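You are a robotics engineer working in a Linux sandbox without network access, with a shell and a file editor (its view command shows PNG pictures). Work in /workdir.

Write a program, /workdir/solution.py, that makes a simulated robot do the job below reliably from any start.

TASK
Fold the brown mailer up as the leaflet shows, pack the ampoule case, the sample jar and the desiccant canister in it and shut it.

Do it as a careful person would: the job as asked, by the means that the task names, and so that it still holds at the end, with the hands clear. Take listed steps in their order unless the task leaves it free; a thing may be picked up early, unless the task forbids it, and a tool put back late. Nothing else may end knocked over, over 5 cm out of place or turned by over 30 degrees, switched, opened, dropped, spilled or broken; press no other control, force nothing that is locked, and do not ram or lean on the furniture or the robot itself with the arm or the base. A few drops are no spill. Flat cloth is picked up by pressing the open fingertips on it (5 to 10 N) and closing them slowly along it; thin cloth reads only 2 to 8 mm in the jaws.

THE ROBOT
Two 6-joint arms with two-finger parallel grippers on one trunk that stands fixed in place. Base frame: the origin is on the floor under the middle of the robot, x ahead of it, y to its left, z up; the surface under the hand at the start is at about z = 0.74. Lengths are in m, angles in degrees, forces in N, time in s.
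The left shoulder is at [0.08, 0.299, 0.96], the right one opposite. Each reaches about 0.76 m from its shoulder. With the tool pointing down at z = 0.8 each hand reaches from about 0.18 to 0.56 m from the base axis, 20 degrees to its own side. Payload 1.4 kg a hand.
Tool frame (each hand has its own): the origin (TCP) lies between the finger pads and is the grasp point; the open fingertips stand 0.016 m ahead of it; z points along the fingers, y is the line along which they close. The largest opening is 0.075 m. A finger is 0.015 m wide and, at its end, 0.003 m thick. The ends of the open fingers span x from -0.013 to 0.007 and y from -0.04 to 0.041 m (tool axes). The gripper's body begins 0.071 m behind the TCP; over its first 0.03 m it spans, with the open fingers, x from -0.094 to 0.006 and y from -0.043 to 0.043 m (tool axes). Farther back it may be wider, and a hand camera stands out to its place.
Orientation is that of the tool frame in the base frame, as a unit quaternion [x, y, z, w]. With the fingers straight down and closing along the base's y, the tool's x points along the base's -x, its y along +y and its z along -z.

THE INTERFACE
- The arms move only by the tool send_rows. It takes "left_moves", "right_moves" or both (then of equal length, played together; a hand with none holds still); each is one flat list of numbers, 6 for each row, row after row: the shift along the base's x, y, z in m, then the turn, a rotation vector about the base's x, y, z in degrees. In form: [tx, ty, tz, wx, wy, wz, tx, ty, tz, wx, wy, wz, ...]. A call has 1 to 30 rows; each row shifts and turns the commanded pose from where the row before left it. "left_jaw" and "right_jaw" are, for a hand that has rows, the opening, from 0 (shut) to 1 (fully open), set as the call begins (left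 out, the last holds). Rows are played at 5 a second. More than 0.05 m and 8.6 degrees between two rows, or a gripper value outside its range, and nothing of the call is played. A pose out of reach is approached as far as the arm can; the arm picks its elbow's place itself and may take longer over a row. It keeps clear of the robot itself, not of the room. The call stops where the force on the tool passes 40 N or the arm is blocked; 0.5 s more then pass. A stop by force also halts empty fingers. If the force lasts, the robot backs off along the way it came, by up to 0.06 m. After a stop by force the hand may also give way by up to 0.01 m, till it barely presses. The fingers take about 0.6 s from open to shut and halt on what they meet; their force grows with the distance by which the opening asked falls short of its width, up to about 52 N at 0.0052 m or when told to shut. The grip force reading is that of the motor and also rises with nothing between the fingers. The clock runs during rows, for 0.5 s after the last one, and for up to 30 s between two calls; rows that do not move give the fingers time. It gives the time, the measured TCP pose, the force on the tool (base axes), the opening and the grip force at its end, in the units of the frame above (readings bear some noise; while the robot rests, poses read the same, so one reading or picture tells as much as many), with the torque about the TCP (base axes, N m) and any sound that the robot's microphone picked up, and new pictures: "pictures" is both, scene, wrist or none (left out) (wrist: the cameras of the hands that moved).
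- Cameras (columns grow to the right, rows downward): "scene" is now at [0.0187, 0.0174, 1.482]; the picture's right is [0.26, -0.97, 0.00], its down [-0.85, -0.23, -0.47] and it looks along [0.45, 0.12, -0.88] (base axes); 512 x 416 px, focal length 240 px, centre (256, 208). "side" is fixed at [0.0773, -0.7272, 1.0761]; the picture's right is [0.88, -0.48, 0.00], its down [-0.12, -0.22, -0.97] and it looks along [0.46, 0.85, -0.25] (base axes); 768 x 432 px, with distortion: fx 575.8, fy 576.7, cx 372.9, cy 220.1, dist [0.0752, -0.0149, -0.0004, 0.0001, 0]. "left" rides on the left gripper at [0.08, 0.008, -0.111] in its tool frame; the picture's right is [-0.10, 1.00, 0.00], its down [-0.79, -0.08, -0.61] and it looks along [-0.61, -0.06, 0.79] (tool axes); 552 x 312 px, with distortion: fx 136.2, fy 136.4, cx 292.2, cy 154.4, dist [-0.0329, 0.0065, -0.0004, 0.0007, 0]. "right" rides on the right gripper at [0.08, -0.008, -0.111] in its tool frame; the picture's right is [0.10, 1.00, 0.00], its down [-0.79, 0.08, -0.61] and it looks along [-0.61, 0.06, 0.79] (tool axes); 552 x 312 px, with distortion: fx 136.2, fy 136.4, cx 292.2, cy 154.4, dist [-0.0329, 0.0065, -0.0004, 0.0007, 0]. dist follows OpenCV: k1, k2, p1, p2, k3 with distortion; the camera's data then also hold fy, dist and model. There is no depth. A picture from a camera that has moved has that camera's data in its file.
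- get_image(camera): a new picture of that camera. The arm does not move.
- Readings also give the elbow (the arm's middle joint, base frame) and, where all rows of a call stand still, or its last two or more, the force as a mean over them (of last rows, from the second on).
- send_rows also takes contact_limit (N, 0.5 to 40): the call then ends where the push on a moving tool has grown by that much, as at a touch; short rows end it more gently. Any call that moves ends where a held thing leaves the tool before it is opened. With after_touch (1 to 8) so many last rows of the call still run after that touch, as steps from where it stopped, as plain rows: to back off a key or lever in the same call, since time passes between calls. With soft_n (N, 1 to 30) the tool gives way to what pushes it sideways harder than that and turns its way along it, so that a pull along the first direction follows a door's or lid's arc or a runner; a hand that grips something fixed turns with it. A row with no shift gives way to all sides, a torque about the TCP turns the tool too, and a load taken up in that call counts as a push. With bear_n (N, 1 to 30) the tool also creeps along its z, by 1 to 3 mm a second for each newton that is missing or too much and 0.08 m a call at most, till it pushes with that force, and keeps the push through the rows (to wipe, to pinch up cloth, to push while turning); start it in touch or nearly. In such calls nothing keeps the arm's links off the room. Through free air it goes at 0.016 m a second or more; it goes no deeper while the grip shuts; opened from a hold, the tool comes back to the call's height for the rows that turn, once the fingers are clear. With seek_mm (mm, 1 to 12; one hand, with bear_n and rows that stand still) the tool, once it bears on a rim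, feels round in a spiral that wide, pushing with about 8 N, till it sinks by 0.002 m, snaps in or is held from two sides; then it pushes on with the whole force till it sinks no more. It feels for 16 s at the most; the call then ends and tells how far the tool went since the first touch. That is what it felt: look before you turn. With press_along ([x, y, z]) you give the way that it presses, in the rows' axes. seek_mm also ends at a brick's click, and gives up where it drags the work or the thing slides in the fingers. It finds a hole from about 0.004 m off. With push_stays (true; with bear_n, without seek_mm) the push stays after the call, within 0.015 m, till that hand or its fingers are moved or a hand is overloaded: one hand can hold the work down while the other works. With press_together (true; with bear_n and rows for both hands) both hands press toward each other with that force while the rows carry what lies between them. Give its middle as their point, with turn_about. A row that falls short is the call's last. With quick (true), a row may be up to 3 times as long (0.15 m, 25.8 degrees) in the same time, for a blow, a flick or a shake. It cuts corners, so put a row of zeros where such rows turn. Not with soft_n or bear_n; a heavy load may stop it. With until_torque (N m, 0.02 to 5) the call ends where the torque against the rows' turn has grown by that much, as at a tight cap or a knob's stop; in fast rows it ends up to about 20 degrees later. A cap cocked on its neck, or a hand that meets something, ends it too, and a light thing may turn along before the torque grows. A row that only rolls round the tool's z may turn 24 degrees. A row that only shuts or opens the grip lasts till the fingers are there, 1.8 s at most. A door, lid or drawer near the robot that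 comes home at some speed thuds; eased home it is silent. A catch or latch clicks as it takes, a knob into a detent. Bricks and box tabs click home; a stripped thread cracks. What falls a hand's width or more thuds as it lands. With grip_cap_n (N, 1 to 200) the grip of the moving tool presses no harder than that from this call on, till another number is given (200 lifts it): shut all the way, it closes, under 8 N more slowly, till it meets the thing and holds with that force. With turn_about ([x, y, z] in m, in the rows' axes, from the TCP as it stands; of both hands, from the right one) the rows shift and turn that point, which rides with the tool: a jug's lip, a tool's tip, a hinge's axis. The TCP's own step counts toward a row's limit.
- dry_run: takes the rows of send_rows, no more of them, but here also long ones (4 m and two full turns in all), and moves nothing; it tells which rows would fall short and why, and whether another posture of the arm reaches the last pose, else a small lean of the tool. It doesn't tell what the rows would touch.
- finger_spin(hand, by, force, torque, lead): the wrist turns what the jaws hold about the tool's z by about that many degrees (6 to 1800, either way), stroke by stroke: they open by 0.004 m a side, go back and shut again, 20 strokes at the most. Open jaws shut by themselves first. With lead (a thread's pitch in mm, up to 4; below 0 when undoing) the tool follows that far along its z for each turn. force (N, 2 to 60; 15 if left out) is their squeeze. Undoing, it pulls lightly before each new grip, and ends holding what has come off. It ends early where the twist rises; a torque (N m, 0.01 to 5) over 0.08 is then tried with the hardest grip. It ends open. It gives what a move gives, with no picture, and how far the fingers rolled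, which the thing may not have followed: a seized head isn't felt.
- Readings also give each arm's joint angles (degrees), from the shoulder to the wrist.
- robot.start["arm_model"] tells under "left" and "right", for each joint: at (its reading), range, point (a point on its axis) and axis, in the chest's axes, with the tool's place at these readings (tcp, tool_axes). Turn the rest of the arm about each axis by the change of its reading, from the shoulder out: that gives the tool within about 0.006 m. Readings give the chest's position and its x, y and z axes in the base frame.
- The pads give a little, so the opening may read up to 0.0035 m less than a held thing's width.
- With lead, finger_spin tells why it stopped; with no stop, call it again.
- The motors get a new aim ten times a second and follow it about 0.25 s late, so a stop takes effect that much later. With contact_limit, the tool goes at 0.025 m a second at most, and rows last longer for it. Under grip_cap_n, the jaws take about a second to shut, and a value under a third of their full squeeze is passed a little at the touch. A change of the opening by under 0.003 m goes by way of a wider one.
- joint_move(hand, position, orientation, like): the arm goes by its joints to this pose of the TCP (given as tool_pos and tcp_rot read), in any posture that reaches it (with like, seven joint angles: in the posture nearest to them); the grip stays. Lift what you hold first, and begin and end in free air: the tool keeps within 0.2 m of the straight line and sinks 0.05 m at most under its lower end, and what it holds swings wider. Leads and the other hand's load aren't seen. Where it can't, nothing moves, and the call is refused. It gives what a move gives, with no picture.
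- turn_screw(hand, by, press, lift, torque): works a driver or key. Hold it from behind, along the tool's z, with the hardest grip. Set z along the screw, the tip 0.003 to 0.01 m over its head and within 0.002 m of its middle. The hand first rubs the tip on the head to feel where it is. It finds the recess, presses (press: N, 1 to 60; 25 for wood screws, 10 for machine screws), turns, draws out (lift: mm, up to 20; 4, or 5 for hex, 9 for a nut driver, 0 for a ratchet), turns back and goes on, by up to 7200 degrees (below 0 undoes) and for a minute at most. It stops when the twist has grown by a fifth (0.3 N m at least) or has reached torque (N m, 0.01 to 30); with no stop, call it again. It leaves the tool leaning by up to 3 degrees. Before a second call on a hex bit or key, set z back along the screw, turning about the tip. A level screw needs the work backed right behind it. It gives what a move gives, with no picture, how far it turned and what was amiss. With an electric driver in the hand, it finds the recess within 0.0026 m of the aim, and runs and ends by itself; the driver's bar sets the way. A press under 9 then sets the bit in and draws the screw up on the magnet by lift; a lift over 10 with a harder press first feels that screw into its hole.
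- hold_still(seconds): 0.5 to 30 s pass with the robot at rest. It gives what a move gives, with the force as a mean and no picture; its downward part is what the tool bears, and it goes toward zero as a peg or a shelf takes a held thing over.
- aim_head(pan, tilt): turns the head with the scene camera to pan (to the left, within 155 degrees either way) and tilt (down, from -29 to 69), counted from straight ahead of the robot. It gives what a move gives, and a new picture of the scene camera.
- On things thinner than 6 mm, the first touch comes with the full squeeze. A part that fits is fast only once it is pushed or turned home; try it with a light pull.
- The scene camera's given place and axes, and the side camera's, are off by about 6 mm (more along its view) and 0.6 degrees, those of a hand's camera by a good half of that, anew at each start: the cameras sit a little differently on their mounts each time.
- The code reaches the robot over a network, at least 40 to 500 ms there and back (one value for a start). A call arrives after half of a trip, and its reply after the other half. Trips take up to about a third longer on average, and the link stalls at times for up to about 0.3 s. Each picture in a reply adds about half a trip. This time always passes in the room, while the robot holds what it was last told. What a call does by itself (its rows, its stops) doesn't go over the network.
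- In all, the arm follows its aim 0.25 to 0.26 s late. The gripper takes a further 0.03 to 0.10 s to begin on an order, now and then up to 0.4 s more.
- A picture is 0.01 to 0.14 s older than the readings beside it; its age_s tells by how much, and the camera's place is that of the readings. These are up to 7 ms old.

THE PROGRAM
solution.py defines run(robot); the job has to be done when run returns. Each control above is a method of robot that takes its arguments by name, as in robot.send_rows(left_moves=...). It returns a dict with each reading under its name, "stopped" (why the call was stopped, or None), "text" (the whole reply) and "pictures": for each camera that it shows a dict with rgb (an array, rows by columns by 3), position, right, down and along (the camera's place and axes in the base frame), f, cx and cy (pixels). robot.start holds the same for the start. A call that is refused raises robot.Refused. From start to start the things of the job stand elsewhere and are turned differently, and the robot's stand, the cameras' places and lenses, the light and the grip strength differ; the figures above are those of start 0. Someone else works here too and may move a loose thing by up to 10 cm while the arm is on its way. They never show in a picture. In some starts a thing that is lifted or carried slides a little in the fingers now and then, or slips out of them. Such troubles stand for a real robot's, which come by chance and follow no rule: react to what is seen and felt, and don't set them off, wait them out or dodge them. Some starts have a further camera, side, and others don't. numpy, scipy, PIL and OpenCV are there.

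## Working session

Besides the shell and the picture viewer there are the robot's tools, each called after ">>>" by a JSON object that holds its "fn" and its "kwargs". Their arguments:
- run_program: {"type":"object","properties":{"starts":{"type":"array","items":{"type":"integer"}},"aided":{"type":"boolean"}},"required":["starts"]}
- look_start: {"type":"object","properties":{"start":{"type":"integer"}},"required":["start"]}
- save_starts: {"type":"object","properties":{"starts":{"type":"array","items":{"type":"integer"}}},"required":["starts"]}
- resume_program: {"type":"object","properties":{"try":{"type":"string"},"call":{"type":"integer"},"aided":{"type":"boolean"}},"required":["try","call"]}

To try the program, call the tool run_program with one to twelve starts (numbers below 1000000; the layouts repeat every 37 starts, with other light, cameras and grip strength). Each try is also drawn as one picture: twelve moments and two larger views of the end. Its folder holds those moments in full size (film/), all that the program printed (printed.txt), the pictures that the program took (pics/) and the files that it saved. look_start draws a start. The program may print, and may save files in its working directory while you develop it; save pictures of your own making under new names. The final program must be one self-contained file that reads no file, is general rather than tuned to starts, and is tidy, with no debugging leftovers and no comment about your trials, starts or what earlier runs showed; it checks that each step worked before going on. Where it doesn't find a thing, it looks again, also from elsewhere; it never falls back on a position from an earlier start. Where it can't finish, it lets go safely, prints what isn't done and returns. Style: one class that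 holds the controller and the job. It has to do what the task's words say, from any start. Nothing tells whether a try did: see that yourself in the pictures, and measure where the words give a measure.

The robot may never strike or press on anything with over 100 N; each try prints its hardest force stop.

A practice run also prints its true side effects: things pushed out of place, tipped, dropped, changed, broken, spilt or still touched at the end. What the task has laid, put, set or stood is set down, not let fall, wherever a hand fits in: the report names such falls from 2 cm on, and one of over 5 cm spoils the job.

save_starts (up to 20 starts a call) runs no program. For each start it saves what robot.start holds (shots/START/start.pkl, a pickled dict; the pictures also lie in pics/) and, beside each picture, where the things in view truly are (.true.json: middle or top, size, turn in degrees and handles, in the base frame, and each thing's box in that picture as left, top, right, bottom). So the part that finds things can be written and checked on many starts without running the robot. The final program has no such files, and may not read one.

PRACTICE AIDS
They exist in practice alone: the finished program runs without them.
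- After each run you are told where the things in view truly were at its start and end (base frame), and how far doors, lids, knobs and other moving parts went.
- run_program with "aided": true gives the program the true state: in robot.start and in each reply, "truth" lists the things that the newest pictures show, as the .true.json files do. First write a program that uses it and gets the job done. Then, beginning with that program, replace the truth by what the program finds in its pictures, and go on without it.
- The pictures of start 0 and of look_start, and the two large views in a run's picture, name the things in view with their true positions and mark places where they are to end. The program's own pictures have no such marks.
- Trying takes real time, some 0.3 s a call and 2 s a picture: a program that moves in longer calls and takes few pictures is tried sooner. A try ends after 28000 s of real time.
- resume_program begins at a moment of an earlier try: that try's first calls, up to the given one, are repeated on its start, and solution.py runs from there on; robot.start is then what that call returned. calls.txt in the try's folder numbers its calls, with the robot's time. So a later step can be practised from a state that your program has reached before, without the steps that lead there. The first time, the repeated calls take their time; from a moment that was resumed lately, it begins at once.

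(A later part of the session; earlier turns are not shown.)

```bash
cd /workdir; cat p0.py p1.py
```

```text
"""Fold a roll-end mailer, pack it and shut it.  Lengths are in mm, angles in degrees, forces in N."""
import itertools
import re

import cv2
import numpy as np
from scipy.ndimage import map_coordinates
from scipy.spatial.distance import cdist
from scipy.spatial.transform import Rotation

inv, norm = np.linalg.inv, np.linalg.norm
TABLE = 740.0
FREE = np.zeros(3)                                            # no force

# ---------------------------------------------------------------- geometry


def rot(vector):
    return cv2.Rodrigues(np.radians(np.asarray(vector, float)))[0]


def rotvec(matrix):
    return Rotation.from_matrix(matrix[:3, :3]).as_rotvec(degrees=True)


def pose(position=(0, 0, 0), matrix=np.eye(3)):
    out = np.eye(4)
    out[:3, :3], out[:3, 3] = matrix, position
    return out


def nudge(six):
    return pose(six[:3], rot(six[3:]))


def about(point, vector):
    matrix = rot(vector)
    return pose(point - matrix @ point, matrix)


def apply(frame, points):
    return np.asarray(points, float) @ frame[:3, :3].T + frame[:3, 3]


def shifted(frame, shift):
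    return pose(frame[:3, 3] + shift, frame[:3, :3])


def on_table(place):
    """The frame at (x, y, yaw)."""
    return pose((place[0], place[1], TABLE), rot((0, 0, place[2])))


def way(frame, force=(0, 0, 0)):
    """A frame as a waypoint."""
    return frame[:3, 3], frame[:3, :3], force


def blend(a, b, t):
    return pose(a[:3, 3] + t * (b[:3, 3] - a[:3, 3]), rot(t * rotvec(b @ inv(a))) @ a[:3, :3])


def wrap(angle):
    return (angle + 180) % 360 - 180


def cosd(angle):
    return np.cos(np.radians(angle))


def sind(angle):
    return np.sin(np.radians(angle))


def atand(y, x):
    return np.degrees(np.arctan2(y, x))


def ramp(value, low, high):
    return np.clip((value - low) / (high - low), 0, 1)


def attitude(heading, pitch=0, lean=0):
    """Hand whose camera looks along heading; pitch swings its tip ahead, lean swings it to the left."""
    return rot((0, 0, heading)) @ rot((lean, 0, 0)) @ rot((0, 180 - pitch, 0))


def project(picture, points):
    """Pixels of points given in the camera's frame."""
    depth = np.maximum(points[..., 2], 1e-3)
    a, b = points[..., 0] / depth, points[..., 1] / depth
    if 'dist' in picture:
        k1, k2, p1, p2, k3 = picture['dist']
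        r = np.minimum(a * a + b * b, 8)
        s = 1 + r * (k1 + r * (k2 + r * k3))
        a, b = a * s + 2 * p1 * a * b + p2 * (r + 2 * a * a), b * s + p1 * (r + 2 * b * b) + 2 * p2 * a * b
    return np.stack([picture['f'] * a + picture['cx'], picture.get('fy', picture['f']) * b + picture['cy']], -1)


def sample(image, pixels, outside=np.nan):
    return map_coordinates(image, [pixels[..., 1], pixels[..., 0]], order=1, cval=outside)


# ---------------------------------------------------------------- the arms

HANDS = ('left', 'right')
SIDE, OTHER = {'left': 1, 'right': -1}, {'left': 'right', 'right': 'left'}
TIP = pose((1, -0.7, 16))                                     # middle of the fingertips in the tool frame
UPPER, FORE, FORE_BEND = 264.0, np.hypot(245, 60), atand(60, 245)
STIFFNESS = np.radians([80, 70, 80, 16, 16, 10]) * 1000       # N mm per degree
FRICTION = np.array([0.3, 0.72, 0.52, 0.48, 0.52, 0.45])      # degrees by which each joint trails
FLEX = 0.09                                                   # give of the links, as a share of the joints'
MOST_GIVE = 140                                               # a hand that trails by more counts as blocked
LOWEST, HIGHEST = np.array([-148, -88, 2, -88, 2, -118]), np.array([173, 118, 175, 88, 178, 118])
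# A finger's outline as its camera sees it: height along the tool, thickness, slanted edge.
FINGER = np.array([[12, 6, 0, -6, -12, -20, -28, -36, -44],
                   [3.22, 4.19, 5.25, 6.31, 7.55, 10.74, 14.08, 17.43, 20.77],
                   [-7.28, -12.69, -17.86, -21.71, -25.56, -30.65, -35.86, -41.87, -47.39]]).T
# Points on the outline of the shut fingers, from their tips.
SHUT = np.array([(x, s * np.interp(-z, -FINGER[:, 0], FINGER[:, 1]), z - 16) for z in range(16, -45, -2) for s in (1, -1)
                 for x in (5, np.interp(-z, -FINGER[:, 0], FINGER[:, 2]) - 1)])


def forward(hand, angles):
    """Tool pose, and a point on and the direction of each joint's axis."""
    s = SIDE[hand]
    points = np.array([[60, 300 * s, 920], [80, 300 * s, 960], [80, 300 * s, 1224], [325, 300 * s, 1284],
                       [399, 300 * s, 1284], [399, 300 * s, 1284]], float)
    axes = np.array([[0, 0, -s], [0, 1, 0], [0, 1, 0], [0, 1, 0], [0, 0, s], [-s, 0, 0]], float)
    frame = np.eye(4)
    for i, angle in enumerate(angles - np.array([0, 0, 90, 0, 90, 0])):
        step = about(points[i], axes[i] * angle)
        points[i], axes[i] = apply(frame, points[i]), frame[:3, :3] @ axes[i]
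        frame = frame @ step
    return frame @ pose((565.4, 300 * s, 1240), rot((0, 90, 0))), points, axes


def inverse(hand, tool):
    """Joint angles for a tool pose, and how much reach is left."""
    s, x, z = SIDE[hand], tool[:3, 0], tool[:3, 2]
    wrist = tool[:3, 3] - 166.4 * z - 44 * x - (60, 300 * s, 960)
    azimuth = atand(wrist[1], wrist[0])
    out, across = np.array([cosd(azimuth), sind(azimuth), 0]), np.array([-sind(azimuth), cosd(azimuth), 0])
    link = z - across * (z @ across)
    link /= norm(link)
    down = np.cross(across, link)
    r, h = (wrist - 74 * link) @ out - 20, (wrist - 74 * link)[2]
    span = min(np.hypot(r, h), UPPER + FORE - 4)
    rise = atand(h, r) + np.degrees(np.arccos(np.clip((UPPER ** 2 + span ** 2 - FORE ** 2) / (2 * UPPER * span), -1, 1)))
    q2 = 90 - rise
    q3 = 90 + FORE_BEND - q2 - atand(h - UPPER * sind(rise), r - UPPER * cosd(rise))
    q4 = wrap(90 - atand(link[2], link @ out) - q2 - q3)
    q5 = 90 + s * np.degrees(np.arcsin(z @ across))
    q6 = -s * atand(np.cross(down, x) @ z, down @ x)
    return np.array([-s * azimuth, q2, q3, q4, q5, q6]), UPPER + FORE - np.hypot(r, h)


def arm_spheres(hand, angles, gap=0):
    """Centres and radii of spheres that cover the hand and the arm."""
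    def chain(a, b, count):
        return list(np.linspace(a, b, count))

    tool, joints, axes = forward(hand, angles)
    parts = chain((-44, 0, -112, 35), (-44, 0, -200, 35), 4) + chain((0, 0, -125, 10), (60, 8 * SIDE[hand], -122, 10), 4)
    for s in (1, -1):
        parts += chain((0, s * (gap / 2 + 1), 10, 7), (-22, s * (gap / 2 + 8), -52, 24), 5)
        parts += chain((-14, 26 * s, -88, 22), (-76, 26 * s, -88, 22), 3)
    parts = np.array(parts + [(88, 8 * SIDE[hand], -121, 20)])
    parts[:, :3] = apply(tool, parts[:, :3])
    links = ([joints[4] + 52 * SIDE[hand] * axes[4]] + chain(joints[4], joints[3], 3) + chain(joints[3], joints[2], 6)
             + chain(joints[2], joints[1], 6))
    return np.vstack([parts, np.c_[links, [40] * len(links)]])


def stretch(hand, places):
    """How far places lie from the upright axis of an arm's shoulder."""
    return np.hypot(places[..., 0] - 60, places[..., 1] - 300 * SIDE[hand])


def bearing(hand, place):
    return atand(place[1] - 300 * SIDE[hand], place[0] - 60)


def apart(a, b):
    """The room between two sets of spheres."""
    return (cdist(a[:, :3], b[:, :3]) - a[:, 3:] - b[:, 3]).min()


# The plate on which the arms stand.
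PLATE_MIDDLE, PLATE_HALF = np.array([45, 0, 817]), np.array([122, 425, 30])

# ---------------------------------------------------------------- the mailer
# Its frame: origin under the middle of the floor, u along its length, v toward the lid, z up.

CARD = 3.0
MIDDLE = np.array([0, 55, 0])                                 # of the flat blank
SPOTS = [(0, -80), (0, 245)] + [(s * u, v) for s in (1, -1) for u, v in   # where it may be pressed
                                ((185, 0), (122, 0), (70, -80), (55, 20), (112, 80), (50, 140), (100, 175), (50, 238))]
WALLS = ('front', 'back')
LINE = 30                                                     # the u at which the front and back walls are worked
SPRING = 1.15                                                 # N mm that each mm of a crease bears


def make_panels():
    """name: (parent, point on its crease, crease direction, anticlockwise outline) in the flat blank."""
    def both(half):
        return half + [(-u, v) for u, v in half[::-1] if u]

    panels = {'floor': (None, None, None, both([(93.3, -54), (93.3, 54)])),
              'front': ('floor', (0, -54), (-1, 0), both([(0, -101.5), (7, -104.4), (10, -111.3), (90, -111.3), (90, -54)])),
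              'back': ('floor', (0, 54), (1, 0), both([(90, 54), (90, 112.2)])),
              'lid': ('back', (0, 112.2), (1, 0), both([(82, 112.2), (82, 216.8)])),
              'tuck': ('lid', (0, 216.8), (1, 0), both([(77, 216.8), (77, 250), (72, 262.5), (59, 268)]))}
    ear = [(90, 56.5), (135, 57), (138, 60), (138, 94), (118, 108.5), (90, 109.5)]
    wing = [(82, 113), (96, 118), (110, 130), (121, 146), (130, 165), (130, 193), (82, 209)]
    inner = [(158, -51), (213.5, -48.5), (213.5, -38), (216.5, -36), (216.5, -20), (213.5, -18)]
    for hand, s in (('left', -1), ('right', 1)):
        for name, parent, outline in (
                ('front ear', 'front', [(u, -v) for u, v in ear[:1] + ear[:0:-1]]), ('back ear', 'back', ear),
                ('wing', 'lid', wing), ('outer', 'floor', [(93.3, -56), (151.3, -54.5), (151.3, 54.5), (93.3, 56)]),
                ('rim', hand + ' outer', [(151.3, -51.5), (158, -51), (158, 51), (151.3, 51.5)]),
                ('inner', hand + ' rim', inner + [(u, -v) for u, v in inner[::-1]])):
            panels[hand + ' ' + name] = (parent, (s * outline[0][0], 0), (0, -s), [(s * u, v) for u, v in outline[::s]])
    return panels


PANELS = make_panels()
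NAMES = list(PANELS)


def radius_of(name, points):
    """How far points of the flat blank lie from a panel's crease."""
    _, point, (a, b), _ = PANELS[name]
    return (np.asarray(points) - point) @ (-b, a)


LENGTH = {name: np.ptp(np.array(outline)[abs(radius_of(name, outline)) < 0.1] @ axis)
          for name, (parent, _, axis, outline) in PANELS.items() if parent}


def make_blank():
    """A map of which panel lies where, points along the panels' edges, and which creases carry which panel."""
    chart = np.full((800, 900), -1, np.int16)
    edges, carried = [], np.eye(len(NAMES), dtype=bool)
    for k, (parent, _, _, outline) in enumerate(PANELS.values()):
        outline = np.array(outline, float)
        cv2.fillPoly(chart, [np.round((outline + (225, 120)) * 2).astype(np.int32)], k)
        if parent:
            carried[k] |= carried[NAMES.index(parent)]
        for a, b in zip(outline, np.roll(outline, -1, 0)):
            length = norm(b - a)
            along = (b - a) / length
            edges += [[k, *(a + t * along), along[1], -along[0]]
                      for t in np.linspace(2.5, length - 2.5, max(int(length / 5), 1)) if length > 6]
    return chart, np.array(edges), carried


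CHART, EDGES, CARRIED = make_blank()
CORNERS = np.array([(u, v, CARD / 2, 1) for _, _, _, outline in PANELS.values() for u, v in outline])
CORNER_PANEL = np.array([k for k, (_, _, _, outline) in enumerate(PANELS.values()) for _ in outline])


def panel_frames(box, angles):
    """Where each panel's part of the flat blank has gone."""
    frames = [box]
    for (parent, point, axis, _), angle in zip(list(PANELS.values())[1:], angles):
        frames.append(frames[NAMES.index(parent)] @ about(np.r_[point, CARD / 2], np.r_[axis, 0] * angle))
    return np.array(frames)


def panel_at(points):
    """The number of the panel at each of these points of the flat blank, or -1."""
    cell = np.clip(np.round((points[..., :2] + (225, 120)) * 2), 0, (899, 799)).astype(int)
    return CHART[cell[..., 1], cell[..., 0]]


def hinge_at(point, outward, rising=(0, 0, 1)):
    """A frame on a crease: x runs out along the unfolded panel, y the way it is folded."""
    return pose(point, np.array([outward, rising, np.cross(outward, rising)], float).T)


def around(hinge, angle, radius, matrix, back=0, push=0, grip=0):
    """A waypoint behind a panel at that angle, pushing it on, and toward its crease with grip."""
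    frame = hinge @ pose(matrix=rot((0, 0, angle)))
    return apply(frame, (radius, -back, 0)), matrix, frame[:3, :3] @ (-grip, push, 0)


def leaning(lean):
    """A hand beside the mailer that lies across; its fingers lean toward the front wall."""
    return attitude(180, 0, lean)


def on_line(v, z, lean):
    return (LINE, v, z), leaning(lean)


def first_hit(frames, eye, points):
    """For rays from the eye through points: where they first meet card, as a share of the way to the point."""
    best = np.full(len(points), np.inf)
    for k, frame in enumerate(inv(frames)):
        a, ray = apply(frame, eye), (points - eye) @ frame[:3, :3].T
        t = (CARD / 2 - a[2]) / np.where(abs(ray[:, 2]) < 1e-6, 1e-6, ray[:, 2])
        best = np.where((panel_at(a + t[:, None] * ray) == k) & (t > 0), np.minimum(best, t), best)
    return best


# ---------------------------------------------------------------- the things to pack
# Length, width, the height at which it is looked for, and its place in the mailer.

THINGS = {'ampoule case': (70, 30, 16, (40, 0)), 'desiccant canister': (30, 30, 11, (-10, -20)),
          'sample jar': (37, 37, 21, (-37, 16))}
LIKELY, SURE = 0.55, 0.75                                     # scores of a match
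PITCH, PITCHES = 12, (12, 0, 25, 35, 43, 49, -12, -25)        # of the hand that packs, and of one that sets aside


def holding(pitch):
    """The fingertips that hold a thing, in the frame of the spot on which it stands."""
    return pose((pitch / 6 - 4, 0, 4 + 7 * abs(sind(pitch))), attitude(0, pitch))


def standing(tip):
    """The place of the thing that these fingertips hold."""
    return np.r_[apply(tip, (-4, 0, -8))[:2], atand(-tip[1, 0], -tip[0, 0])]


def hovering(tip):
    """From where the hand's camera sees the spot of these fingertips past the fingers."""
    return tip @ pose((-24, 0, -64))


# ---------------------------------------------------------------- what is estimated
# Per arm: joint offsets, base, tool and camera mount; the head camera; one picture's own error; the mailer.

ARM = {'left': slice(0, 24), 'right': slice(24, 48)}
HEAD, SHOT, BOX, CREASES = slice(48, 54), slice(54, 60), slice(60, 63), slice(63, 62 + len(NAMES))
INDEX = {name: CREASES.start + k for k, name in enumerate(NAMES[1:])}
ARM_MEAN = [0, 0.5, 0.8, 0, 0, 0] + [0, 0, 0, 0, -0.9, 0] + [0, 0, -2, 0, 0, 0] + [0] * 6
ARM_SPREAD = [0.4, 0.5, 0.5, 2, 1.6, 1.6] + [10, 3, 3, 0.4, 0.4, 0.4] + [1, 1, 1, 0.3, 0.3, 1] + [2.5, 2.5, 5] + [0.25] * 3
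SHOT_SPREAD = [0.7] * 3 + [0.2] * 3
CAMERAS = ('scene',) + HANDS
# Postures in which the arms get to know themselves: aside, height, heading, pitch, lean and gap.
POSTURES = ((130, 130, 0, 10, 10, 75), (110, 65, 0, 0, 42, 40), (170, 70, 60, 20, 0, 20))
# Places from which the hands look for a thing that the head does not see: x, y and heading.
OUTLOOKS = ((330, 170, 100), (330, 200, 0), (400, 280, 10), (330, 150, -40))
# The part of the bench that is mapped: its middle, half its size, and the size of a cell.
BENCH = ((480, 0), (360, 680), 4)


def cells(middle, half, size):
    """The points of a level grid."""
    axes = [m + size * np.arange(-int(h / size), int(h / size) + 1) for m, h in zip(middle, half)]
    return np.stack(np.meshgrid(*axes, indexing='ij'), -1).astype(float)


def patch(u0, u1, v0, v1):
    """Points all over a level rectangle."""
    return np.array([(u, v, 0) for u in np.linspace(u0, u1, 9) for v in np.linspace(v0, v1, 9)])


def signed_distance(taken):
    """How far each cell of the bench lies outside the taken ones."""
    return BENCH[2] * (cv2.distanceTransform(1 - taken, cv2.DIST_L2, 5) - cv2.distanceTransform(taken, cv2.DIST_L2, 5))


def brownness(tone):
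    """1 for card, -1 for what is not, 0 for what is hidden, too dark to tell or may lie on card."""
    red, yellow, light = np.moveaxis(tone, -1, 0)
    card = np.minimum(ramp(red, 0.12, 0.3), ramp(yellow, -0.04, 0.12))
    return np.nan_to_num((2 * card - 1) * np.maximum(ramp(light, -1.0, -0.6), ramp(card, 0.7, 1) * ramp(light, -1.6, -1.3))
                         * (1 - ramp(yellow, 0.55, 0.7)))


class Packer:
    def __init__(self, robot):
        self.robot, self.now = robot, robot.start
        self.x = np.r_[ARM_MEAN, ARM_MEAN, np.zeros(CREASES.stop - 48)]
        self.cov = np.diag(np.r_[ARM_SPREAD, ARM_SPREAD, [5] * 3, [0.5] * 3, SHOT_SPREAD, 8, 8, 2,
                                 [0.3] * len(INDEX)] ** 2)
        self.mount = {h: inv(self.read(h)) @ self.stated(self.now['pictures'][h]) for h in HANDS}
        self.sent, self.aim, self.angles, self.slack = {}, {}, {}, {}
        self.jaw = {hand: 75 for hand in HANDS}
        self.adrift = set()                                   # hands whose last command the robot changed
        self.clicks, self.pinched, self.creased = 0, False, False   # tabs heard; wings squeezed; tuck folded
        self.things, self.put, self.pressed, self.locked = {}, {}, set(), set()
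        self.room = self.footing = self.spare = None          # charts of the bench
        self.across = self.straight = None                    # the two places at which the mailer is worked on
        for hand in HANDS:
            self.restart(hand)

    # ------------------------------------------------------------ readings and estimates

    def read(self, hand):
        return pose(1000 * np.array(self.now[hand + '_tool_pos']),
                    Rotation.from_quat(self.now[hand + '_tcp_rot']).as_matrix())

    def gap(self, hand):
        return 1000 * self.now[hand + '_finger_gap']

    @staticmethod
    def stated(picture):
        axes = np.array([picture[k] for k in ('right', 'down', 'along')]).T
        return pose(1000 * np.array(picture['position']), Rotation.from_matrix(axes).as_matrix())

    def arm_errors(self, hand, x):
        e, base = x[ARM[hand]], np.array([60, 300 * SIDE[hand], 920])
        return e[:6], pose(e[6:9]) @ about(base, e[9:12]), nudge(e[12:18]), nudge(e[18:])

    def tool(self, hand, angles, x):
        offsets, base, tool, _ = self.arm_errors(hand, x)
        return base @ forward(hand, angles + offsets)[0] @ tool

    def tip(self, hand):
        """Where the fingertips really are."""
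        return self.tool(hand, inverse(hand, self.read(hand))[0] - FLEX * self.strain(hand), self.x) @ TIP

    def strain(self, hand):
        """How far a load holds each joint back from its command."""
        return inverse(hand, self.sent[hand])[0] - self.slack[hand] - inverse(hand, self.read(hand))[0]

    @staticmethod
    def levers(hand, angles):
        tool, points, axes = forward(hand, angles)
        return np.cross(axes, (tool @ TIP)[:3, 3] - points)

    def effort(self, hand):
        """The force with which the fingertips push, in the mailer's frame."""
        levers = self.levers(hand, inverse(hand, self.read(hand))[0]) / (STIFFNESS * FRICTION)[:, None]
        return np.linalg.lstsq(levers, self.strain(hand) / FRICTION, rcond=None)[0] @ self.box()[:3, :3]

    def where(self, hand, frame=np.eye(4)):
        """The fingertips in a frame that is given in the mailer's."""
        return (inv(self.box() @ frame) @ self.tip(hand))[:3, 3]

    def motor_angles(self, hand, tip):
        offsets, base, tool, _ = self.arm_errors(hand, self.x)
        angles, reach = inverse(hand, inv(base) @ tip @ inv(tool @ TIP))
        return angles - offsets, reach

    def spheres(self, hand, tip, gap=0):
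        return arm_spheres(hand, inverse(hand, tip @ inv(TIP))[0], gap)

    def box(self, x=None):
        return on_table((self.x if x is None else x)[BOX])

    def crease(self, name):
        return self.x[INDEX[name]]

    def card(self):
        """Small spheres along the edges of the panels that stand up."""
        frames = panel_frames(self.box(), self.x[CREASES])[EDGES[:, 0].astype(int)]
        points = np.einsum('nij,nj->ni', frames[:, :3, :2], EDGES[:, 1:3]) + frames[:, :3, 3]
        return np.c_[points, np.full(len(points), CARD)][points[:, 2] > TABLE + 10]

    def assume(self, part, mean, spread):
        """Forget what was known of a part of the estimate and start it anew."""
        if isinstance(part, str):
            part = slice(INDEX[part], INDEX[part] + 1)
        self.x[part] = mean
        self.cov[part, :] = self.cov[:, part] = 0
        self.cov[part, part] = np.diag(np.broadcast_to(np.square(spread), self.x[part].shape))

    def assume_at(self, box):
        self.assume(BOX, (box[0, 3], box[1, 3], atand(box[1, 0], box[0, 0])), (5, 5, 3))

    # ------------------------------------------------------------ pictures

    def shoot(self, camera):
        """A picture, its colours relative to the bench's, and the readings that go with it."""
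        if camera not in self.now['pictures']:
            self.now['pictures'].update(self.robot.get_image(camera=camera)['pictures'])
        picture = self.now['pictures'][camera]
        rgb = cv2.GaussianBlur(picture['rgb'].astype(np.float32), (5, 5), 0.6)
        red, green, blue = np.moveaxis(np.log(rgb + 4), -1, 0)
        tone = np.dstack([red - green, green - blue, green])
        lit = tone[(tone[..., 2] > 4.1) & (tone[..., 1] > -0.1)]
        tone -= np.median(lit[lit[:, 0] < np.percentile(lit[:, 0], 5) + 0.07], 0)
        return dict(picture, name=camera, tone=tone, brown=rgb[..., 0] - rgb[..., 1], light=rgb.mean(2),
                    angles=inverse(camera, self.read(camera))[0] if camera in HANDS else None,
                    robot=np.vstack([self.spheres(h, self.tip(h), self.gap(h)) for h in HANDS]))

    def camera(self, picture, x=None):
        x, name = self.x if x is None else x, picture['name']
        if name not in HANDS:
            return self.stated(picture) @ nudge(x[HEAD]) @ nudge(x[SHOT])
        return (self.tool(name, picture['angles'], x) @ TIP @ nudge(x[SHOT]) @ inv(TIP)
                @ self.mount[name] @ nudge(x[ARM[name]][18:]))

    def from_above(self, picture, grid, height=0):
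        """The picture's colours on a level grid; nan where the robot is in the way."""
        camera = self.camera(picture)
        eye, points = camera[:3, 3], np.dstack([grid, np.full(grid.shape[:2], TABLE + height)])
        local = apply(inv(camera), points)
        pixels = np.where(local[..., 2:] > 0.3 * norm(local, axis=2)[..., None], project(picture, local), -9)
        tone = cv2.remap(picture['tone'], pixels.astype(np.float32), None, cv2.INTER_LINEAR, borderValue=[np.nan] * 3)
        rays = points[::3, ::3] - eye
        centres, radii = picture['robot'][:, :3] - eye, picture['robot'][:, 3] + 12 * (picture['name'] == 'scene')
        around_eye = norm(centres, axis=1) < 45
        limits = np.sqrt((centres[~around_eye] ** 2).sum(1) - radii[~around_eye] ** 2)
        hidden = ((rays / norm(rays, axis=2)[..., None]) @ centres[~around_eye].T > limits).any(2)
        for level in (PLATE_MIDDLE[2] + PLATE_HALF[2], PLATE_MIDDLE[2] - PLATE_HALF[2]):
            crossing = eye + rays * ((level - eye[2]) / rays[..., 2:])
            hidden |= (abs(crossing - PLATE_MIDDLE) < PLATE_HALF + 5).all(2)
        tone[cv2.resize(hidden.astype(np.float32), grid.shape[1::-1]) > 0.3] = np.nan
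        return tone

    # ------------------------------------------------------------ finding the mailer by its area

    def view(self, picture, grid):
        """What is needed to compare the mailer's model with a picture."""
        tone = self.from_above(picture, grid)
        brown = brownness(tone)
        weight = ramp(brown, 0.3, 0.9)
        shade = np.nan_to_num(tone[..., 2])
        return dict(eye=self.camera(picture)[:3, 3], grid=grid, brown=brown, weight=weight,
                    shade=weight * (shade - np.average(shade, weights=weight + 1e-9)))

    @staticmethod
    def paint(view, frames):
        """Which panel each cell of a view should show, counted from 1."""
        eye, grid = view['eye'], view['grid']
        labels = np.zeros(grid.shape[:2], np.uint8)
        corners = np.einsum('nij,nj->ni', frames[CORNER_PANEL, :3], CORNERS)
        flat = eye[:2] + (corners - eye)[:, :2] * ((eye[2] - TABLE) / np.maximum(eye[2] - corners[:, 2:], 15))
        flat = np.round((flat - grid[0, 0])[:, ::-1] * 16 / (grid[1, 0, 0] - grid[0, 0, 0])).astype(np.int32)
        middles = np.array([np.bincount(CORNER_PANEL, c) for c in corners.T]).T / np.bincount(CORNER_PANEL)[:, None]
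        for k in np.argsort(middles[:, 2] - 0.2 * norm((middles - eye)[:, :2], axis=1)):
            cv2.fillPoly(labels, [flat[CORNER_PANEL == k]], int(k) + 1, shift=4)
        return labels

    def match(self, views, x):
        """How well the model covers just the card, with each panel evenly shaded."""
        frames, score = panel_frames(self.box(x), x[CREASES]), 0
        for view in views:
            labels = self.paint(view, frames)
            inside = labels > 0
            count, shade = (np.bincount(labels[inside], view[key][inside], 1) for key in ('weight', 'shade'))
            score += view['brown'][inside].sum() + 6 * (shade ** 2 / (count + 20)).sum()
        return score

    def agreement(self, view):
        """The share of the model's area that the picture confirms."""
        brown = view['brown'][self.paint(view, panel_frames(self.box(), self.x[CREASES])) > 0]
        return brown.clip(0).sum() / (abs(brown).sum() + 50)

    def scan(self, views, ranges):
        """Improve the estimate one number at a time, each within its range; gives the score and the estimate."""
        x = self.x.copy()
        for i, (low, high) in ranges.items():
            x[i] = x[i] if low - 3 < x[i] < high + 3 else (low + high) / 2
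        for share in (1, 1, 0.25):
            for i, (low, high) in ranges.items():
                span = share * (high - low)
                values = np.linspace(max(low, x[i] - span), min(high, x[i] + span), int(np.clip(span / 7, 6, 16)))
                values = np.r_[x[i], values]
                scores = [self.match(views, np.r_[x[:i], value, x[i + 1:]]) for value in values]
                x[i] = values[np.argmax(scores)]
        return max(scores), x

    def search(self, picture, turn=180):
        """Look for the mailer, in the shape that it is believed to have, all over the bench."""
        view = self.view(picture, cells((420, 60), (560, 640), 5))
        x, best = self.x.copy(), (-np.inf, None)
        for yaw in self.x[BOX][2] + np.arange(-turn, turn, 5):
            x[BOX] = 420, 60, yaw
            shape = self.paint(view, panel_frames(self.box(x), x[CREASES]))[56:-56, 72:-72] > 0
            scores = cv2.matchTemplate(view['brown'].astype(np.float32), shape.astype(np.float32), cv2.TM_CCORR)
            i, j = np.unravel_index(scores.argmax(), scores.shape)
            best = max(best, (scores[i, j], (420 + 5 * (i - 56), 60 + 5 * (j - 72), wrap(yaw))))
        self.x[BOX] = best[1]

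    def inspect(self, *guesses, cameras=CAMERAS, spread=4):
        """Find the mailer anew, in the best of some guesses at its shape; each gives the ranges of some creases."""
        pictures = [self.shoot(camera) for camera in cameras]
        for last in (False, True):
            grid = cells(apply(self.box(), MIDDLE)[:2], (300, 300), 2.5)
            views = [self.view(picture, grid) for picture in pictures]
            near = {i: (self.x[i] - d, self.x[i] + d) for i, d in zip(np.r_[BOX], (14, 14, 7))}
            found = [self.scan(views, {**near, **{INDEX[name]: guess[name] for name in guess}}) for guess in guesses or [{}]]
            self.x = max(found, key=lambda option: option[0])[1]
            at_limit = any(min(self.x[i] - low, high - self.x[i]) < 0.5 for i, (low, high) in near.items())
            if self.agreement(views[0]) > 0.85 and (last or not at_limit):
                self.assume(BOX, self.x[BOX], (spread, spread, 1.5))
                for name in set().union(*guesses):
                    self.assume(name, self.crease(name), 3)
                if sum(map(self.fit_card, pictures)):
                    return
            if not last:
                self.search(pictures[0])
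        raise RuntimeError('the mailer is not seen as expected')
```

```bash
cd /workdir; cat p2.py p3.py p4.py
```

```text
    # ------------------------------------------------------------ fitting edges

    def twists(self, frame_of, x, parts):
        """How a frame moves with each number of the estimate."""
        out, back = np.zeros((6, len(x))), inv(frame_of(x))
        for i in np.r_[parts]:
            step = frame_of(x + 0.01 * np.eye(len(x))[i]) @ back
            out[:, i] = 100 * np.r_[step[:3, 3], step[2, 1], step[0, 2], step[1, 0]]
        return out

    @staticmethod
    def edge_motion(picture, camera, points, along, outward):
        """Pixels of edge points, the edge's normals there, and how a twist moves them along these."""
        back = inv(camera)
        pixels, *moved = [project(picture, apply(back, points + 0.1 * d)) for d in (0, along, outward, *np.eye(3))]
        tangent, out, *shifts = 10 * (np.array(moved) - pixels)
        normal = tangent[:, ::-1] * (1, -1) / (norm(tangent, axis=1)[:, None] + 1e-9)
        normal *= np.sign((normal * out).sum(1))[:, None]
        gain = (np.array(shifts) * normal).sum(2).T
        return pixels, normal, gain, np.c_[gain, np.cross(points, gain)]

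    def card_edges(self, picture, x):
        """The mailer's outline as the picture should show it."""
        camera, frames = self.camera(picture, x), panel_frames(self.box(x), x[CREASES])
        eye, panel = camera[:3, 3], EDGES[:, 0].astype(int)
        u, v, up, origin = frames[panel][:, :3].transpose(2, 0, 1)
        middle = origin + EDGES[:, 1:2] * u + EDGES[:, 2:3] * v + CARD / 2 * up
        outward = EDGES[:, 3:4] * u + EDGES[:, 4:5] * v
        hidden_cut = ((eye - middle) * outward).sum(1) < 0
        points = middle + up * (CARD / 2 * hidden_cut * np.sign(((eye - middle) * up).sum(1)))[:, None]
        pixels, normal, gain, motion = self.edge_motion(picture, camera, points, np.cross(up, outward), outward)
        pixel = gain / ((gain * gain).sum(1)[:, None] + 1e-9)
        seen = (apply(inv(camera), points)[:, 2] > 30) & np.isfinite(sample(picture['light'], pixels))
        keep = np.flatnonzero(seen)
        behind, beside, within = (first_hit(frames, eye, middle[keep] + k * pixel[keep]) for k in (1.5, 4, -2))
        keep = keep[np.isinf(behind) & np.isinf(beside) & np.isfinite(within)]
        parts = (ARM[picture['name']] if picture['name'] in HANDS else HEAD, SHOT)
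        twists = self.twists(self.box, x, BOX) - self.twists(lambda y: self.camera(picture, y), x, parts)
        jacobian = motion[keep] @ twists
        for k, (_, point, axis, _) in enumerate(list(PANELS.values())[1:], 1):
            spin = np.radians(frames[k][:3, :2] @ axis)
            twist = np.r_[np.cross(apply(frames[k], (*point, CARD / 2)), spin), spin]
            jacobian[:, CREASES.start + k - 1] = motion[keep] @ twist * CARRIED[panel[keep], k]
        return pixels[keep], normal[keep], jacobian

    def finger_edges(self, picture, x):
        """The open fingers' outline as their own camera should show it."""
        hand, half = picture['name'], self.gap(picture['name']) / 2
        z, thick, slant = FINGER.T
        lines = []
        for s in (1, -1):
            for line, out in ((np.c_[6 + 0 * z, s * (half + thick), z], s), (np.c_[slant, s * half + 0 * z, z], -s)):
                lines += [(p, line[-1] - line[0], (0, out, 0)) for p in line]
            lines += [((5, s * (half + 0.8), 16), (0, 1, 0), (0, 0, 1))] * 4
        points, along, outward = np.array(lines, float).transpose(1, 0, 2)

        def mount(y):
            return self.mount[hand] @ nudge(y[ARM[hand]][18:])

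        pixels, normal, _, motion = self.edge_motion(picture, mount(x), points + (0, -0.7, 0), along, outward)
        return pixels, normal, -motion @ self.twists(mount, x, np.r_[ARM[hand]][18:])

    @staticmethod
    def edge_offsets(image, light, pixels, normal, reach):
        """How far out along each normal the image falls most steeply; nan where no edge shows."""
        steps = np.arange(-reach.max() - 1.5, reach.max() + 1.51, 0.25)
        line = pixels[:, None] + steps[None, :, None] * normal[:, None]
        profile, steps = sample(image, line), steps[6:-6]
        fall = np.nan_to_num(profile[:, :-12] - profile[:, 12:])
        if light is not None:
            shade = sample(light, line, 0)
            fall[np.minimum(shade[:, :-12], shade[:, 12:]) < 0.4 * np.nanmedian(shade[:, 0])] = 0
        best = (fall * np.exp(-0.5 * (steps / reach[:, None]) ** 2) * (abs(steps) <= reach[:, None])).argmax(1)
        peak = fall[np.arange(len(best)), best]
        weight = np.clip(fall - 0.6 * peak[:, None], 0, None) * (abs(np.arange(len(steps)) - best[:, None]) < 8)
        return np.where(peak > 12, (weight * steps).sum(1) / (weight.sum(1) + 1e-9), np.nan)

    def fit(self, picture, edges, image, light=None, noise=1.0):
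        """Refine the estimate until the edges lie where the picture has them; gives whether enough of them do."""
        self.assume(SHOT, 0, np.array(SHOT_SPREAD) * (1 if picture['name'] in HANDS else 0.25))
        prior, x = inv(self.cov), self.x.copy()
        for share in (1, 0.7, 0.45, 0.3, 0.15, 0.05):
            pixels, normal, jacobian = edges(picture, x)
            if len(pixels) < 10:
                return False
            spread = np.sqrt(((jacobian @ self.cov) * jacobian).sum(1))
            reach = np.clip(2 + 2.5 * share * np.minimum(spread, 10), 2.5, None)
            offsets = self.edge_offsets(image, light, pixels, normal, reach)
            found = np.isfinite(offsets)
            a, b, scale = jacobian[found], offsets[found], reach[found] / 4
            step = np.zeros(len(x))
            for width in (3, 2, 1, 1, 1):
                weight = 1 / (1 + ((b - a @ step) / (width * scale)) ** 2) / noise ** 2
                information = prior + a.T @ (a * weight[:, None])
                step = np.linalg.solve(information, a.T @ (weight * b) - prior @ (x - self.x))
            x += step
        close = (abs(b - a @ step) < 1).sum()
        self.last_fit = close, found.sum(), len(pixels)
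        if close < max(15, 0.5 * found.sum()):
            return False
        self.x, self.cov = x, inv(information)
        self.cov = (self.cov + self.cov.T) / 2
        return True

    def fit_card(self, picture):
        return self.fit(picture, self.card_edges, picture['brown'], picture['light'])

    def fit_fingers(self, picture):
        return self.fit(picture, self.finger_edges, -picture['light'], noise=0.5)

    # ------------------------------------------------------------ finding the things and the free bench

    def spot(self, picture, name, grid):
        """The best match for a thing on a grid: its score and its (x, y, yaw)."""
        length, width, height, _ = THINGS[name]
        tone, size = self.from_above(picture, grid, height), grid[1, 0, 0] - grid[0, 0, 0]
        seen = np.isfinite(tone[..., 0]).astype(np.float32)
        red, yellow, light = np.moveaxis(np.nan_to_num(tone), -1, 0)
        blue = ramp(-yellow, 0.25, 0.45)
        colour = {'ampoule case': np.maximum(blue, ramp(red - 1.5 * yellow, 0.08, 0.2) * ramp(light, -1.0, -0.7)),
                  'desiccant canister': 1.2 * ramp(yellow, 0.42, 0.65) * ramp(red, 0.35, 0.5),
                  'sample jar': ramp(-light, 0.45, 0.8) * (1 - ramp(red, 0.2, 0.27) * ramp(yellow, 0.03, 0.1))}[name]
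        ground = np.maximum((abs(red) < 0.1) & (abs(yellow) < 0.13), (red > 0.17) & (yellow > 0.08)) * (1 - colour).clip(0)
        offsets, best = cells((0, 0), (54, 54), size), (-np.inf, None, None)

        def mean(values, kernel):
            kernel = (kernel / kernel.sum()).astype(np.float32)
            return cv2.filter2D(values, -1, kernel, borderType=cv2.BORDER_CONSTANT)

        for yaw in range(0, 180, 12) if length > width else [0]:
            along, across = np.moveaxis(abs(offsets @ rot((0, 0, yaw))[:2, :2]), -1, 0)
            out = np.maximum(along - length / 2, across - width / 2) if length > width else np.hypot(along, across) - width / 2
            inside, ring = out < 0, (out > 5) & (out < 14)
            score = (mean(colour, inside) / (0.2 + 0.8 * mean(seen, inside))
                     - (mean(seen * (1 - ground) + 0.5 * colour, ring) + 0.02) / (mean(seen, ring) + 0.02))
            if length > width:
                score -= 0.5 * (1 - ramp(mean(blue, out < 3), 0.01, 0.05))
            peak = np.unravel_index(score.argmax(), score.shape)
            best = max(best, (score[peak], peak, yaw))
        score, peak, yaw = best
        along, across = np.moveaxis((grid - grid[peak]) @ rot((0, 0, yaw))[:2, :2], -1, 0)
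        window = (abs(along) < length / 2 + 5) & (abs(across) < width / 2 + 6)
        if seen[window].mean() < 0.97 or score < 0.3:
            return score - 0.1, np.r_[grid[peak], yaw]
        weights = colour[window] + 1e-9
        (xx, xy), (_, yy) = np.cov(grid[window].T, aweights=weights)
        return score, np.r_[np.average(grid[window], 0, weights), atand(2 * xy, xx - yy) / 2]

    def find(self, name, pictures, near=None, to_beat=LIKELY):
        """Look for a thing all over the bench or near a place, and note where it is if the score beats the given one."""
        grid = cells((460, 60), (340, 540), 3) if near is None else cells(near[:2], (150, 150), 1.5)
        score, place = max((self.spot(picture, name, grid) for picture in pictures), key=lambda found: found[0])
        if score > to_beat:
            self.things[name] = place
        return max(score, to_beat)

    def map_bench(self, pictures):
        """Chart how far each spot is from anything in the way, and how far inside the bench's near edge."""
        grid = cells(*BENCH)
        tones = np.array([self.from_above(picture, grid) for picture in pictures])
        seen, green = np.isfinite(tones[..., 0]), (abs(tones[..., 0]) < 0.09) & (abs(tones[..., 1]) < 0.11) & (tones[..., 2] > -0.7)
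        green = np.where(seen[0], green[0], green.any(0))
        green = cv2.morphologyEx(green.astype(np.uint8), cv2.MORPH_OPEN, np.ones((4, 4), np.uint8))
        _, labels, sizes, _ = cv2.connectedComponentsWithStats(green)
        green = np.isin(labels, 1 + np.flatnonzero(sizes[1:, 4] > 0.15 * sizes[1:, 4].max()))
        hull = cv2.approxPolyDP(cv2.convexHull(grid[green].astype(np.float32)), 12, True)[:, 0].astype(float)
        footing, beyond = np.full(green.shape, np.inf), np.zeros(green.shape, bool)
        for a, b in zip(hull, np.roll(hull, -1, 0)):
            inward = (b - a)[::-1] * (-1, 1) / norm(b - a)
            if a @ inward > 0:
                footing = np.minimum(footing, (grid - a) @ inward)
            else:
                beyond |= (grid - a) @ inward < 0
        taken = seen.any(0) & ~green & (footing > 32)
        view = self.view(pictures[0], grid)
        blank = self.paint(view, panel_frames(self.box(), self.x[CREASES])) > 0
        taken &= cv2.dilate(blank.astype(np.uint8), np.ones((9, 9), np.uint8)) == 0
        for name, place in self.things.items():
            taken &= norm(grid - place[:2], axis=2) > THINGS[name][0] / 2 + 26
        taken = cv2.morphologyEx((taken | beyond).astype(np.uint8), cv2.MORPH_OPEN, np.ones((3, 3), np.uint8))
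        self.room, self.footing = signed_distance(taken), np.minimum(footing, 1000)

    @staticmethod
    def charted(chart, points):
        """A chart's values at these points."""
        middle, half, size = BENCH
        cell = (np.asarray(points)[..., :2] - middle + half) / size
        return map_coordinates(chart, np.moveaxis(cell, -1, 0), order=1, mode='nearest')

    # ------------------------------------------------------------ moving

    def restart(self, hand):
        """Take the hand's present place as the one it was sent to."""
        self.sent[hand] = self.read(hand)
        self.angles[hand], self.slack[hand] = inverse(hand, self.sent[hand])[0], np.zeros(6)
        self.aim[hand] = (self.tip(hand), FREE)

    def at(self, point, matrix, force=FREE):
        """A waypoint given in the mailer's frame: fingertips there, pushing with that force."""
        box = self.box()
        return box @ pose(point, matrix), box[:3, :3] @ force

    def command(self, hand, tip, force):
        """The pose to send so that the soft, sticky joints bring the fingertips there and push with that force."""
        angles = self.motor_angles(hand, tip)[0]
        levers = self.levers(hand, angles)
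        give = (1 + FLEX) * levers @ force / STIFFNESS
        angles = angles + give / max(norm(np.radians(give) @ levers) / MOST_GIVE, 1)
        self.slack[hand] = np.clip(self.slack[hand] + 3 * (angles - self.angles[hand]), -FRICTION, FRICTION)
        self.angles[hand] = angles
        return forward(hand, np.clip(angles + self.slack[hand], LOWEST + 1, HIGHEST - 1))[0]

    def route(self, hand, waypoints, step):
        """The waypoints with enough others between them for one row each."""
        path, (a, pull) = [], self.aim[hand]
        for b, push in waypoints:
            count = int(max(norm(b[:3, 3] - a[:3, 3]) / step, norm(rotvec(b @ inv(a))) / 6.5, norm(push - pull) / 5) + 0.99)
            path += [(blend(a, b, t), pull + t * (push - pull)) for t in np.linspace(0, 1, max(count, 1) + 1)[1:]]
            a, pull = b, push
        return path

    def plan_rows(self, routes, rest, braced):
        """The rows for these routes, each with the number of its waypoint; a braced hand pushes against the other."""
        rows = []
        for i in range(max(map(len, routes.values())) + rest):
            goals = {}
            for hand, route in routes.items():
                self.aim[hand] = route[min(i, len(route) - 1)]
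                goals[hand] = self.command(hand, *self.aim[hand])
                if braced:
                    tip, press = self.aim[OTHER[hand]]
                    goals[OTHER[hand]] = self.command(OTHER[hand], tip, press - self.aim[hand][1] * (0.5, 0.5, 0))
            steps = {h: np.r_[(goal - self.sent[h])[:3, 3] / 1000, rotvec(goal @ inv(self.sent[h]))]
                     for h, goal in goals.items()}
            parts = 1 + int(max(max(norm(s[:3]) / 0.049, norm(s[3:]) / 8.5) for s in steps.values()))
            rows += parts * [(i, {h: s / parts for h, s in steps.items()})]
            self.sent.update(goals)
        return rows

    def send(self, rows, jaws, **options):
        """Play some rows; gives why they were stopped, or None."""
        self.jaw.update(jaws)
        options.update({h + '_moves': [float(v) for row in rows for v in row[h]] for h in rows[0]})
        options.update({h + '_jaw': float(np.clip(gap / 75, 0, 1)) for h, gap in jaws.items()})
        self.now = self.robot.send_rows(**options)
        self.clicks += (self.now.get('heard') or '').count('click')
        if self.now['stopped']:
            self.adrift.update(HANDS)
            for hand in HANDS:
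                self.restart(hand)
        for hand, shift, turn in re.findall(r'(left|right) hand out of reach.*?short by ([\d.]+) m and ([\d.]+)', self.now['text']):
            self.adrift.add(hand)
            if float(shift) > 0.012 or float(turn) > 5:
                self.restart(hand)
                raise RuntimeError(f'the {hand} hand fell short of its aim')
        return self.now['stopped']

    def move(self, paths, step=35, jaws=(), rest=0, braced=False, pictures='none', again=2, **options):
        """Take one or both hands through their waypoints; a stop that leaves the work undisturbed is got over."""
        routes = {hand: self.route(hand, waypoints, step) for hand, waypoints in paths.items()}
        rows = self.plan_rows(routes, rest, braced)
        holding = {h: [aim] for h, aim in self.aim.items() if h not in paths and aim[1].any()}
        for first in range(0, len(rows), 30):
            reason = self.send([row for _, row in rows[first:first + 30]], dict(jaws),
                               pictures=pictures if first + 30 >= len(rows) else 'none', **options)
            if not reason:
                continue
            row = re.search(r'row (\d+)', reason)
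            done = rows[min(first + int(row[1]) - 1, len(rows) - 1)][0] if row else 0
            remainder = {h: route[min(done, len(route) - 1):] for h, route in routes.items()}
            behind = max(norm((aims[0][0] - self.tip(h))[:3, 3]) for h, aims in {**remainder, **holding}.items())
            if not (again and row) or behind > 15 + step or 'blocked' in reason:
                raise RuntimeError(reason)
            if holding:
                self.move(holding, again=0)
            return self.move(remainder, step, jaws, rest, braced, pictures, again - 1, **options)

    def go(self, hand, waypoints, step=35, jaw=None, **options):
        """Take one hand through waypoints that are given in the mailer's frame."""
        self.move({hand: [self.at(*w) for w in waypoints]}, step, {} if jaw is None else {hand: jaw}, **options)

    def both(self, waypoints, step=20, jaw=None, **options):
        """Take both hands through waypoints; these come from a function of the hand."""
        self.move({h: [self.at(*w) for w in waypoints(h)] for h in HANDS}, step,
                  {} if jaw is None else dict.fromkeys(HANDS, jaw), **options)

    def grip(self, hands, gap, rows=3, **options):
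        """Work the jaws with the arms at rest."""
        reason = self.send([dict.fromkeys(hands, np.zeros(6))] * rows, dict.fromkeys(hands, gap), **options)
        if reason:
            raise RuntimeError(reason)

    def wait(self, seconds):
        self.now = self.robot.hold_still(seconds=seconds)

    def reaches(self, hand, tip, spare=12):
        """Whether the arm can take that pose and keep clear of its own plate."""
        angles, reach = self.motor_angles(hand, tip)
        if reach < spare or (angles < LOWEST + 5).any() or (angles > HIGHEST - 5).any():
            return False
        spheres = arm_spheres(hand, angles, 40)[:-6]
        return (norm((abs(spheres[:, :3] - PLATE_MIDDLE) - PLATE_HALF).clip(0), axis=1) - spheres[:, 3]).min() > 12

    def crossing(self, hand, start, end):
        """Poses from one to another, the wrist turning as its joints can."""
        a, b = self.motor_angles(hand, start)[0], self.motor_angles(hand, end)[0]
        count = int(max(abs(b - a).max() / 25, norm((end - start)[:3, 3]) / 40)) + 2
        return [start] + [pose(blend(start, end, t)[:3, 3], self.tool(hand, a + t * (b - a), self.x)[:3, :3])
                          for t in np.linspace(0, 1, count)[1:-1]] + [end]

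    def flight(self, hand, tip, lowest):
        """Waypoints up, over and down, as high as it takes to keep clear of the card."""
        here, card = self.aim[hand][0], self.card()
        for height in TABLE + np.arange(lowest, 240, 25):
            path = self.crossing(hand, *(shifted(f, (0, 0, max(height - f[2, 3], 0))) for f in (here, tip)))
            room = [apart(self.spheres(hand, frame, self.jaw[hand]), card) if len(card) else np.inf for frame in path]
            if min(room) >= min(15, room[0] - 3, room[-1] - 3):
                break
        rises, sinks = int(height > here[2, 3] + 1), int(height > tip[2, 3] + 1)
        return [(frame, FREE) for frame in path[:1] * 2 * rises + path[1:-1] + path[-1:] * 2 * sinks + [tip]]

    def fly(self, tips, height, jaw=None, **options):
        """Take hands to poses in the base frame, crossing at that height at least."""
        self.move({h: self.flight(h, tip, height) for h, tip in tips.items()}, 42,
                  {} if jaw is None else dict.fromkeys(tips, jaw), **options)

    def hop(self, hand, point, matrix, height, jaw=None, **options):
        self.fly({hand: self.at(point, matrix)[0]}, height, jaw, **options)

    def press(self, hand, spot, matrix, force):
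        """Come down on a spot with shut fingers, and keep pushing."""
        point = np.add(spot, (0, 0, 3 * abs(matrix[2, 1]) + 7 * abs(matrix[2, 0])))
        self.go(hand, [(point + (0, 0, z), matrix) for z in (25, 7, 0)] + [(point, matrix, (0, 0, -force))], 25, jaw=0)

    def release(self, hands, distance=30):
        """Stop pushing, and draw back: upright hands straight up, leaning ones along their fingers."""
        paths = {}
        for hand in hands:
            tip = self.aim[hand][0]
            back = np.array([0, 0, 1]) if tip[2, 2] < -0.8 else -tip[:3, 2]
            paths[hand] = [(tip, FREE), (shifted(tip, distance * back), FREE)]
        self.move(paths)

    def let_go(self):
        """After a setback: take the load off, open what grips and draw the low hands back."""
        self.move({h: [(self.tip(h), FREE)] for h in HANDS})
        for hand in HANDS:
            gripping = self.gap(hand) > self.jaw[hand] + 1
            self.grip([hand], self.gap(hand) + 16 * gripping, grip_cap_n=200)
        low = [hand for hand in HANDS if self.tip(hand)[2, 3] < TABLE + 190]
        if low:
            self.release(low, 45)

    def settle(self, hands):
        """In free air, make sure of the commands of hands that were stopped or fell short."""
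        for hand in self.adrift.intersection(hands):
            self.restart(hand)
            self.now = self.robot.joint_move(hand=hand, position=self.now[hand + '_tool_pos'],
                                             orientation=self.now[hand + '_tcp_rot'], like=self.now[hand + '_joint angles'])
            self.adrift.remove(hand)

    def park(self, hands, **options):
        """Take hands out of the way, and out of the head camera's view."""
        self.fly({h: pose((330, 292 * SIDE[h], TABLE + 320), attitude(0, 28)) for h in hands}, 190, **options)
        self.settle(hands)

    def stand_by(self, hands=HANDS, height=130):
        """Take hands beside the mailer, where their cameras see it."""
        box = self.box()
        x, y = np.clip(box[:2, 3], (350, -40), (450, 130))
        self.fly({h: pose((x, y + SIDE[h] * (170 + 120 * max(SIDE[h] * box[1, 1], 0)), TABLE + height),
                          attitude(-60 * SIDE[h], 10)) for h in hands}, 110, pictures='both')
        self.settle(hands)

    def until(self, what, done, step, check, tries=3):
        """Repeat a step until a check shows that it has worked."""
        for _ in range(tries):
            if done():
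                return
            try:
                step()
                check()
            except RuntimeError as setback:
                print(f'Setback with {what}: {setback}')
                self.let_go()
                check()
        if not done():
            raise RuntimeError(f'could not manage {what}')

    # ------------------------------------------------------------ feeling and bending panels

    def frame(self, name, changes=()):
        """A panel's frame in the mailer's, with some creases at other angles than now."""
        changes = dict(changes)
        return panel_frames(np.eye(4), [changes.get(n, self.crease(n)) for n in INDEX])[NAMES.index(name)]

    @staticmethod
    def standoff(name, spot, matrix):
        """How far behind a spot of a panel the tips of shut fingers are when the fingers touch it."""
        outline = SHUT @ matrix.T
        over = panel_at(outline + (*spot[:2], 0)) == NAMES.index(name)
        over[:4] = True
        return outline[over, 2].max()

    def behind(self, name, angle, spot, matrix, push=0, crease=None):
        """A waypoint with the shut fingers at a spot of a panel's outside, when its crease, or another, is at that angle."""
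        frame = self.frame(name, {crease or name: angle})
        return apply(frame, (*spot, -self.standoff(name, spot, frame[:3, :3].T @ matrix))), matrix, push * frame[:3, 2]

    def felt(self, hand, name, angle):
        """The angle, near the given one, at which a panel lies against the fingers."""
        for _ in range(4):
            tip = inv(self.box() @ self.frame(name, {name: angle})) @ self.tip(hand)
            angle += atand(tip[2, 3] + self.standoff(name, tip[:2, 3], tip[:3, :3]), radius_of(name, tip[:2, 3]))
        return angle

    def bend(self, hand, name, angle, goal, spot, matrix, stride=25):
        """Push a panel round its crease in strides, each with the force that the last one showed to be needed."""
        needed, extra = SPRING * LENGTH[name] / radius_of(name, spot), 0
        for _ in range(int((goal - angle) / stride) + 5):
            aim = min(angle + stride, goal + 2)
            self.go(hand, [self.behind(name, a, spot, matrix, needed + extra) for a in np.linspace(angle, aim, 4)[1:]],
                    15, braced=True)
            angle = self.felt(hand, name, aim)
            extra = np.clip(self.effort(hand) @ self.frame(name, {name: angle})[:3, 2] - needed, -1.5, 12)
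            if angle > goal - 3:
                break
        return angle
```

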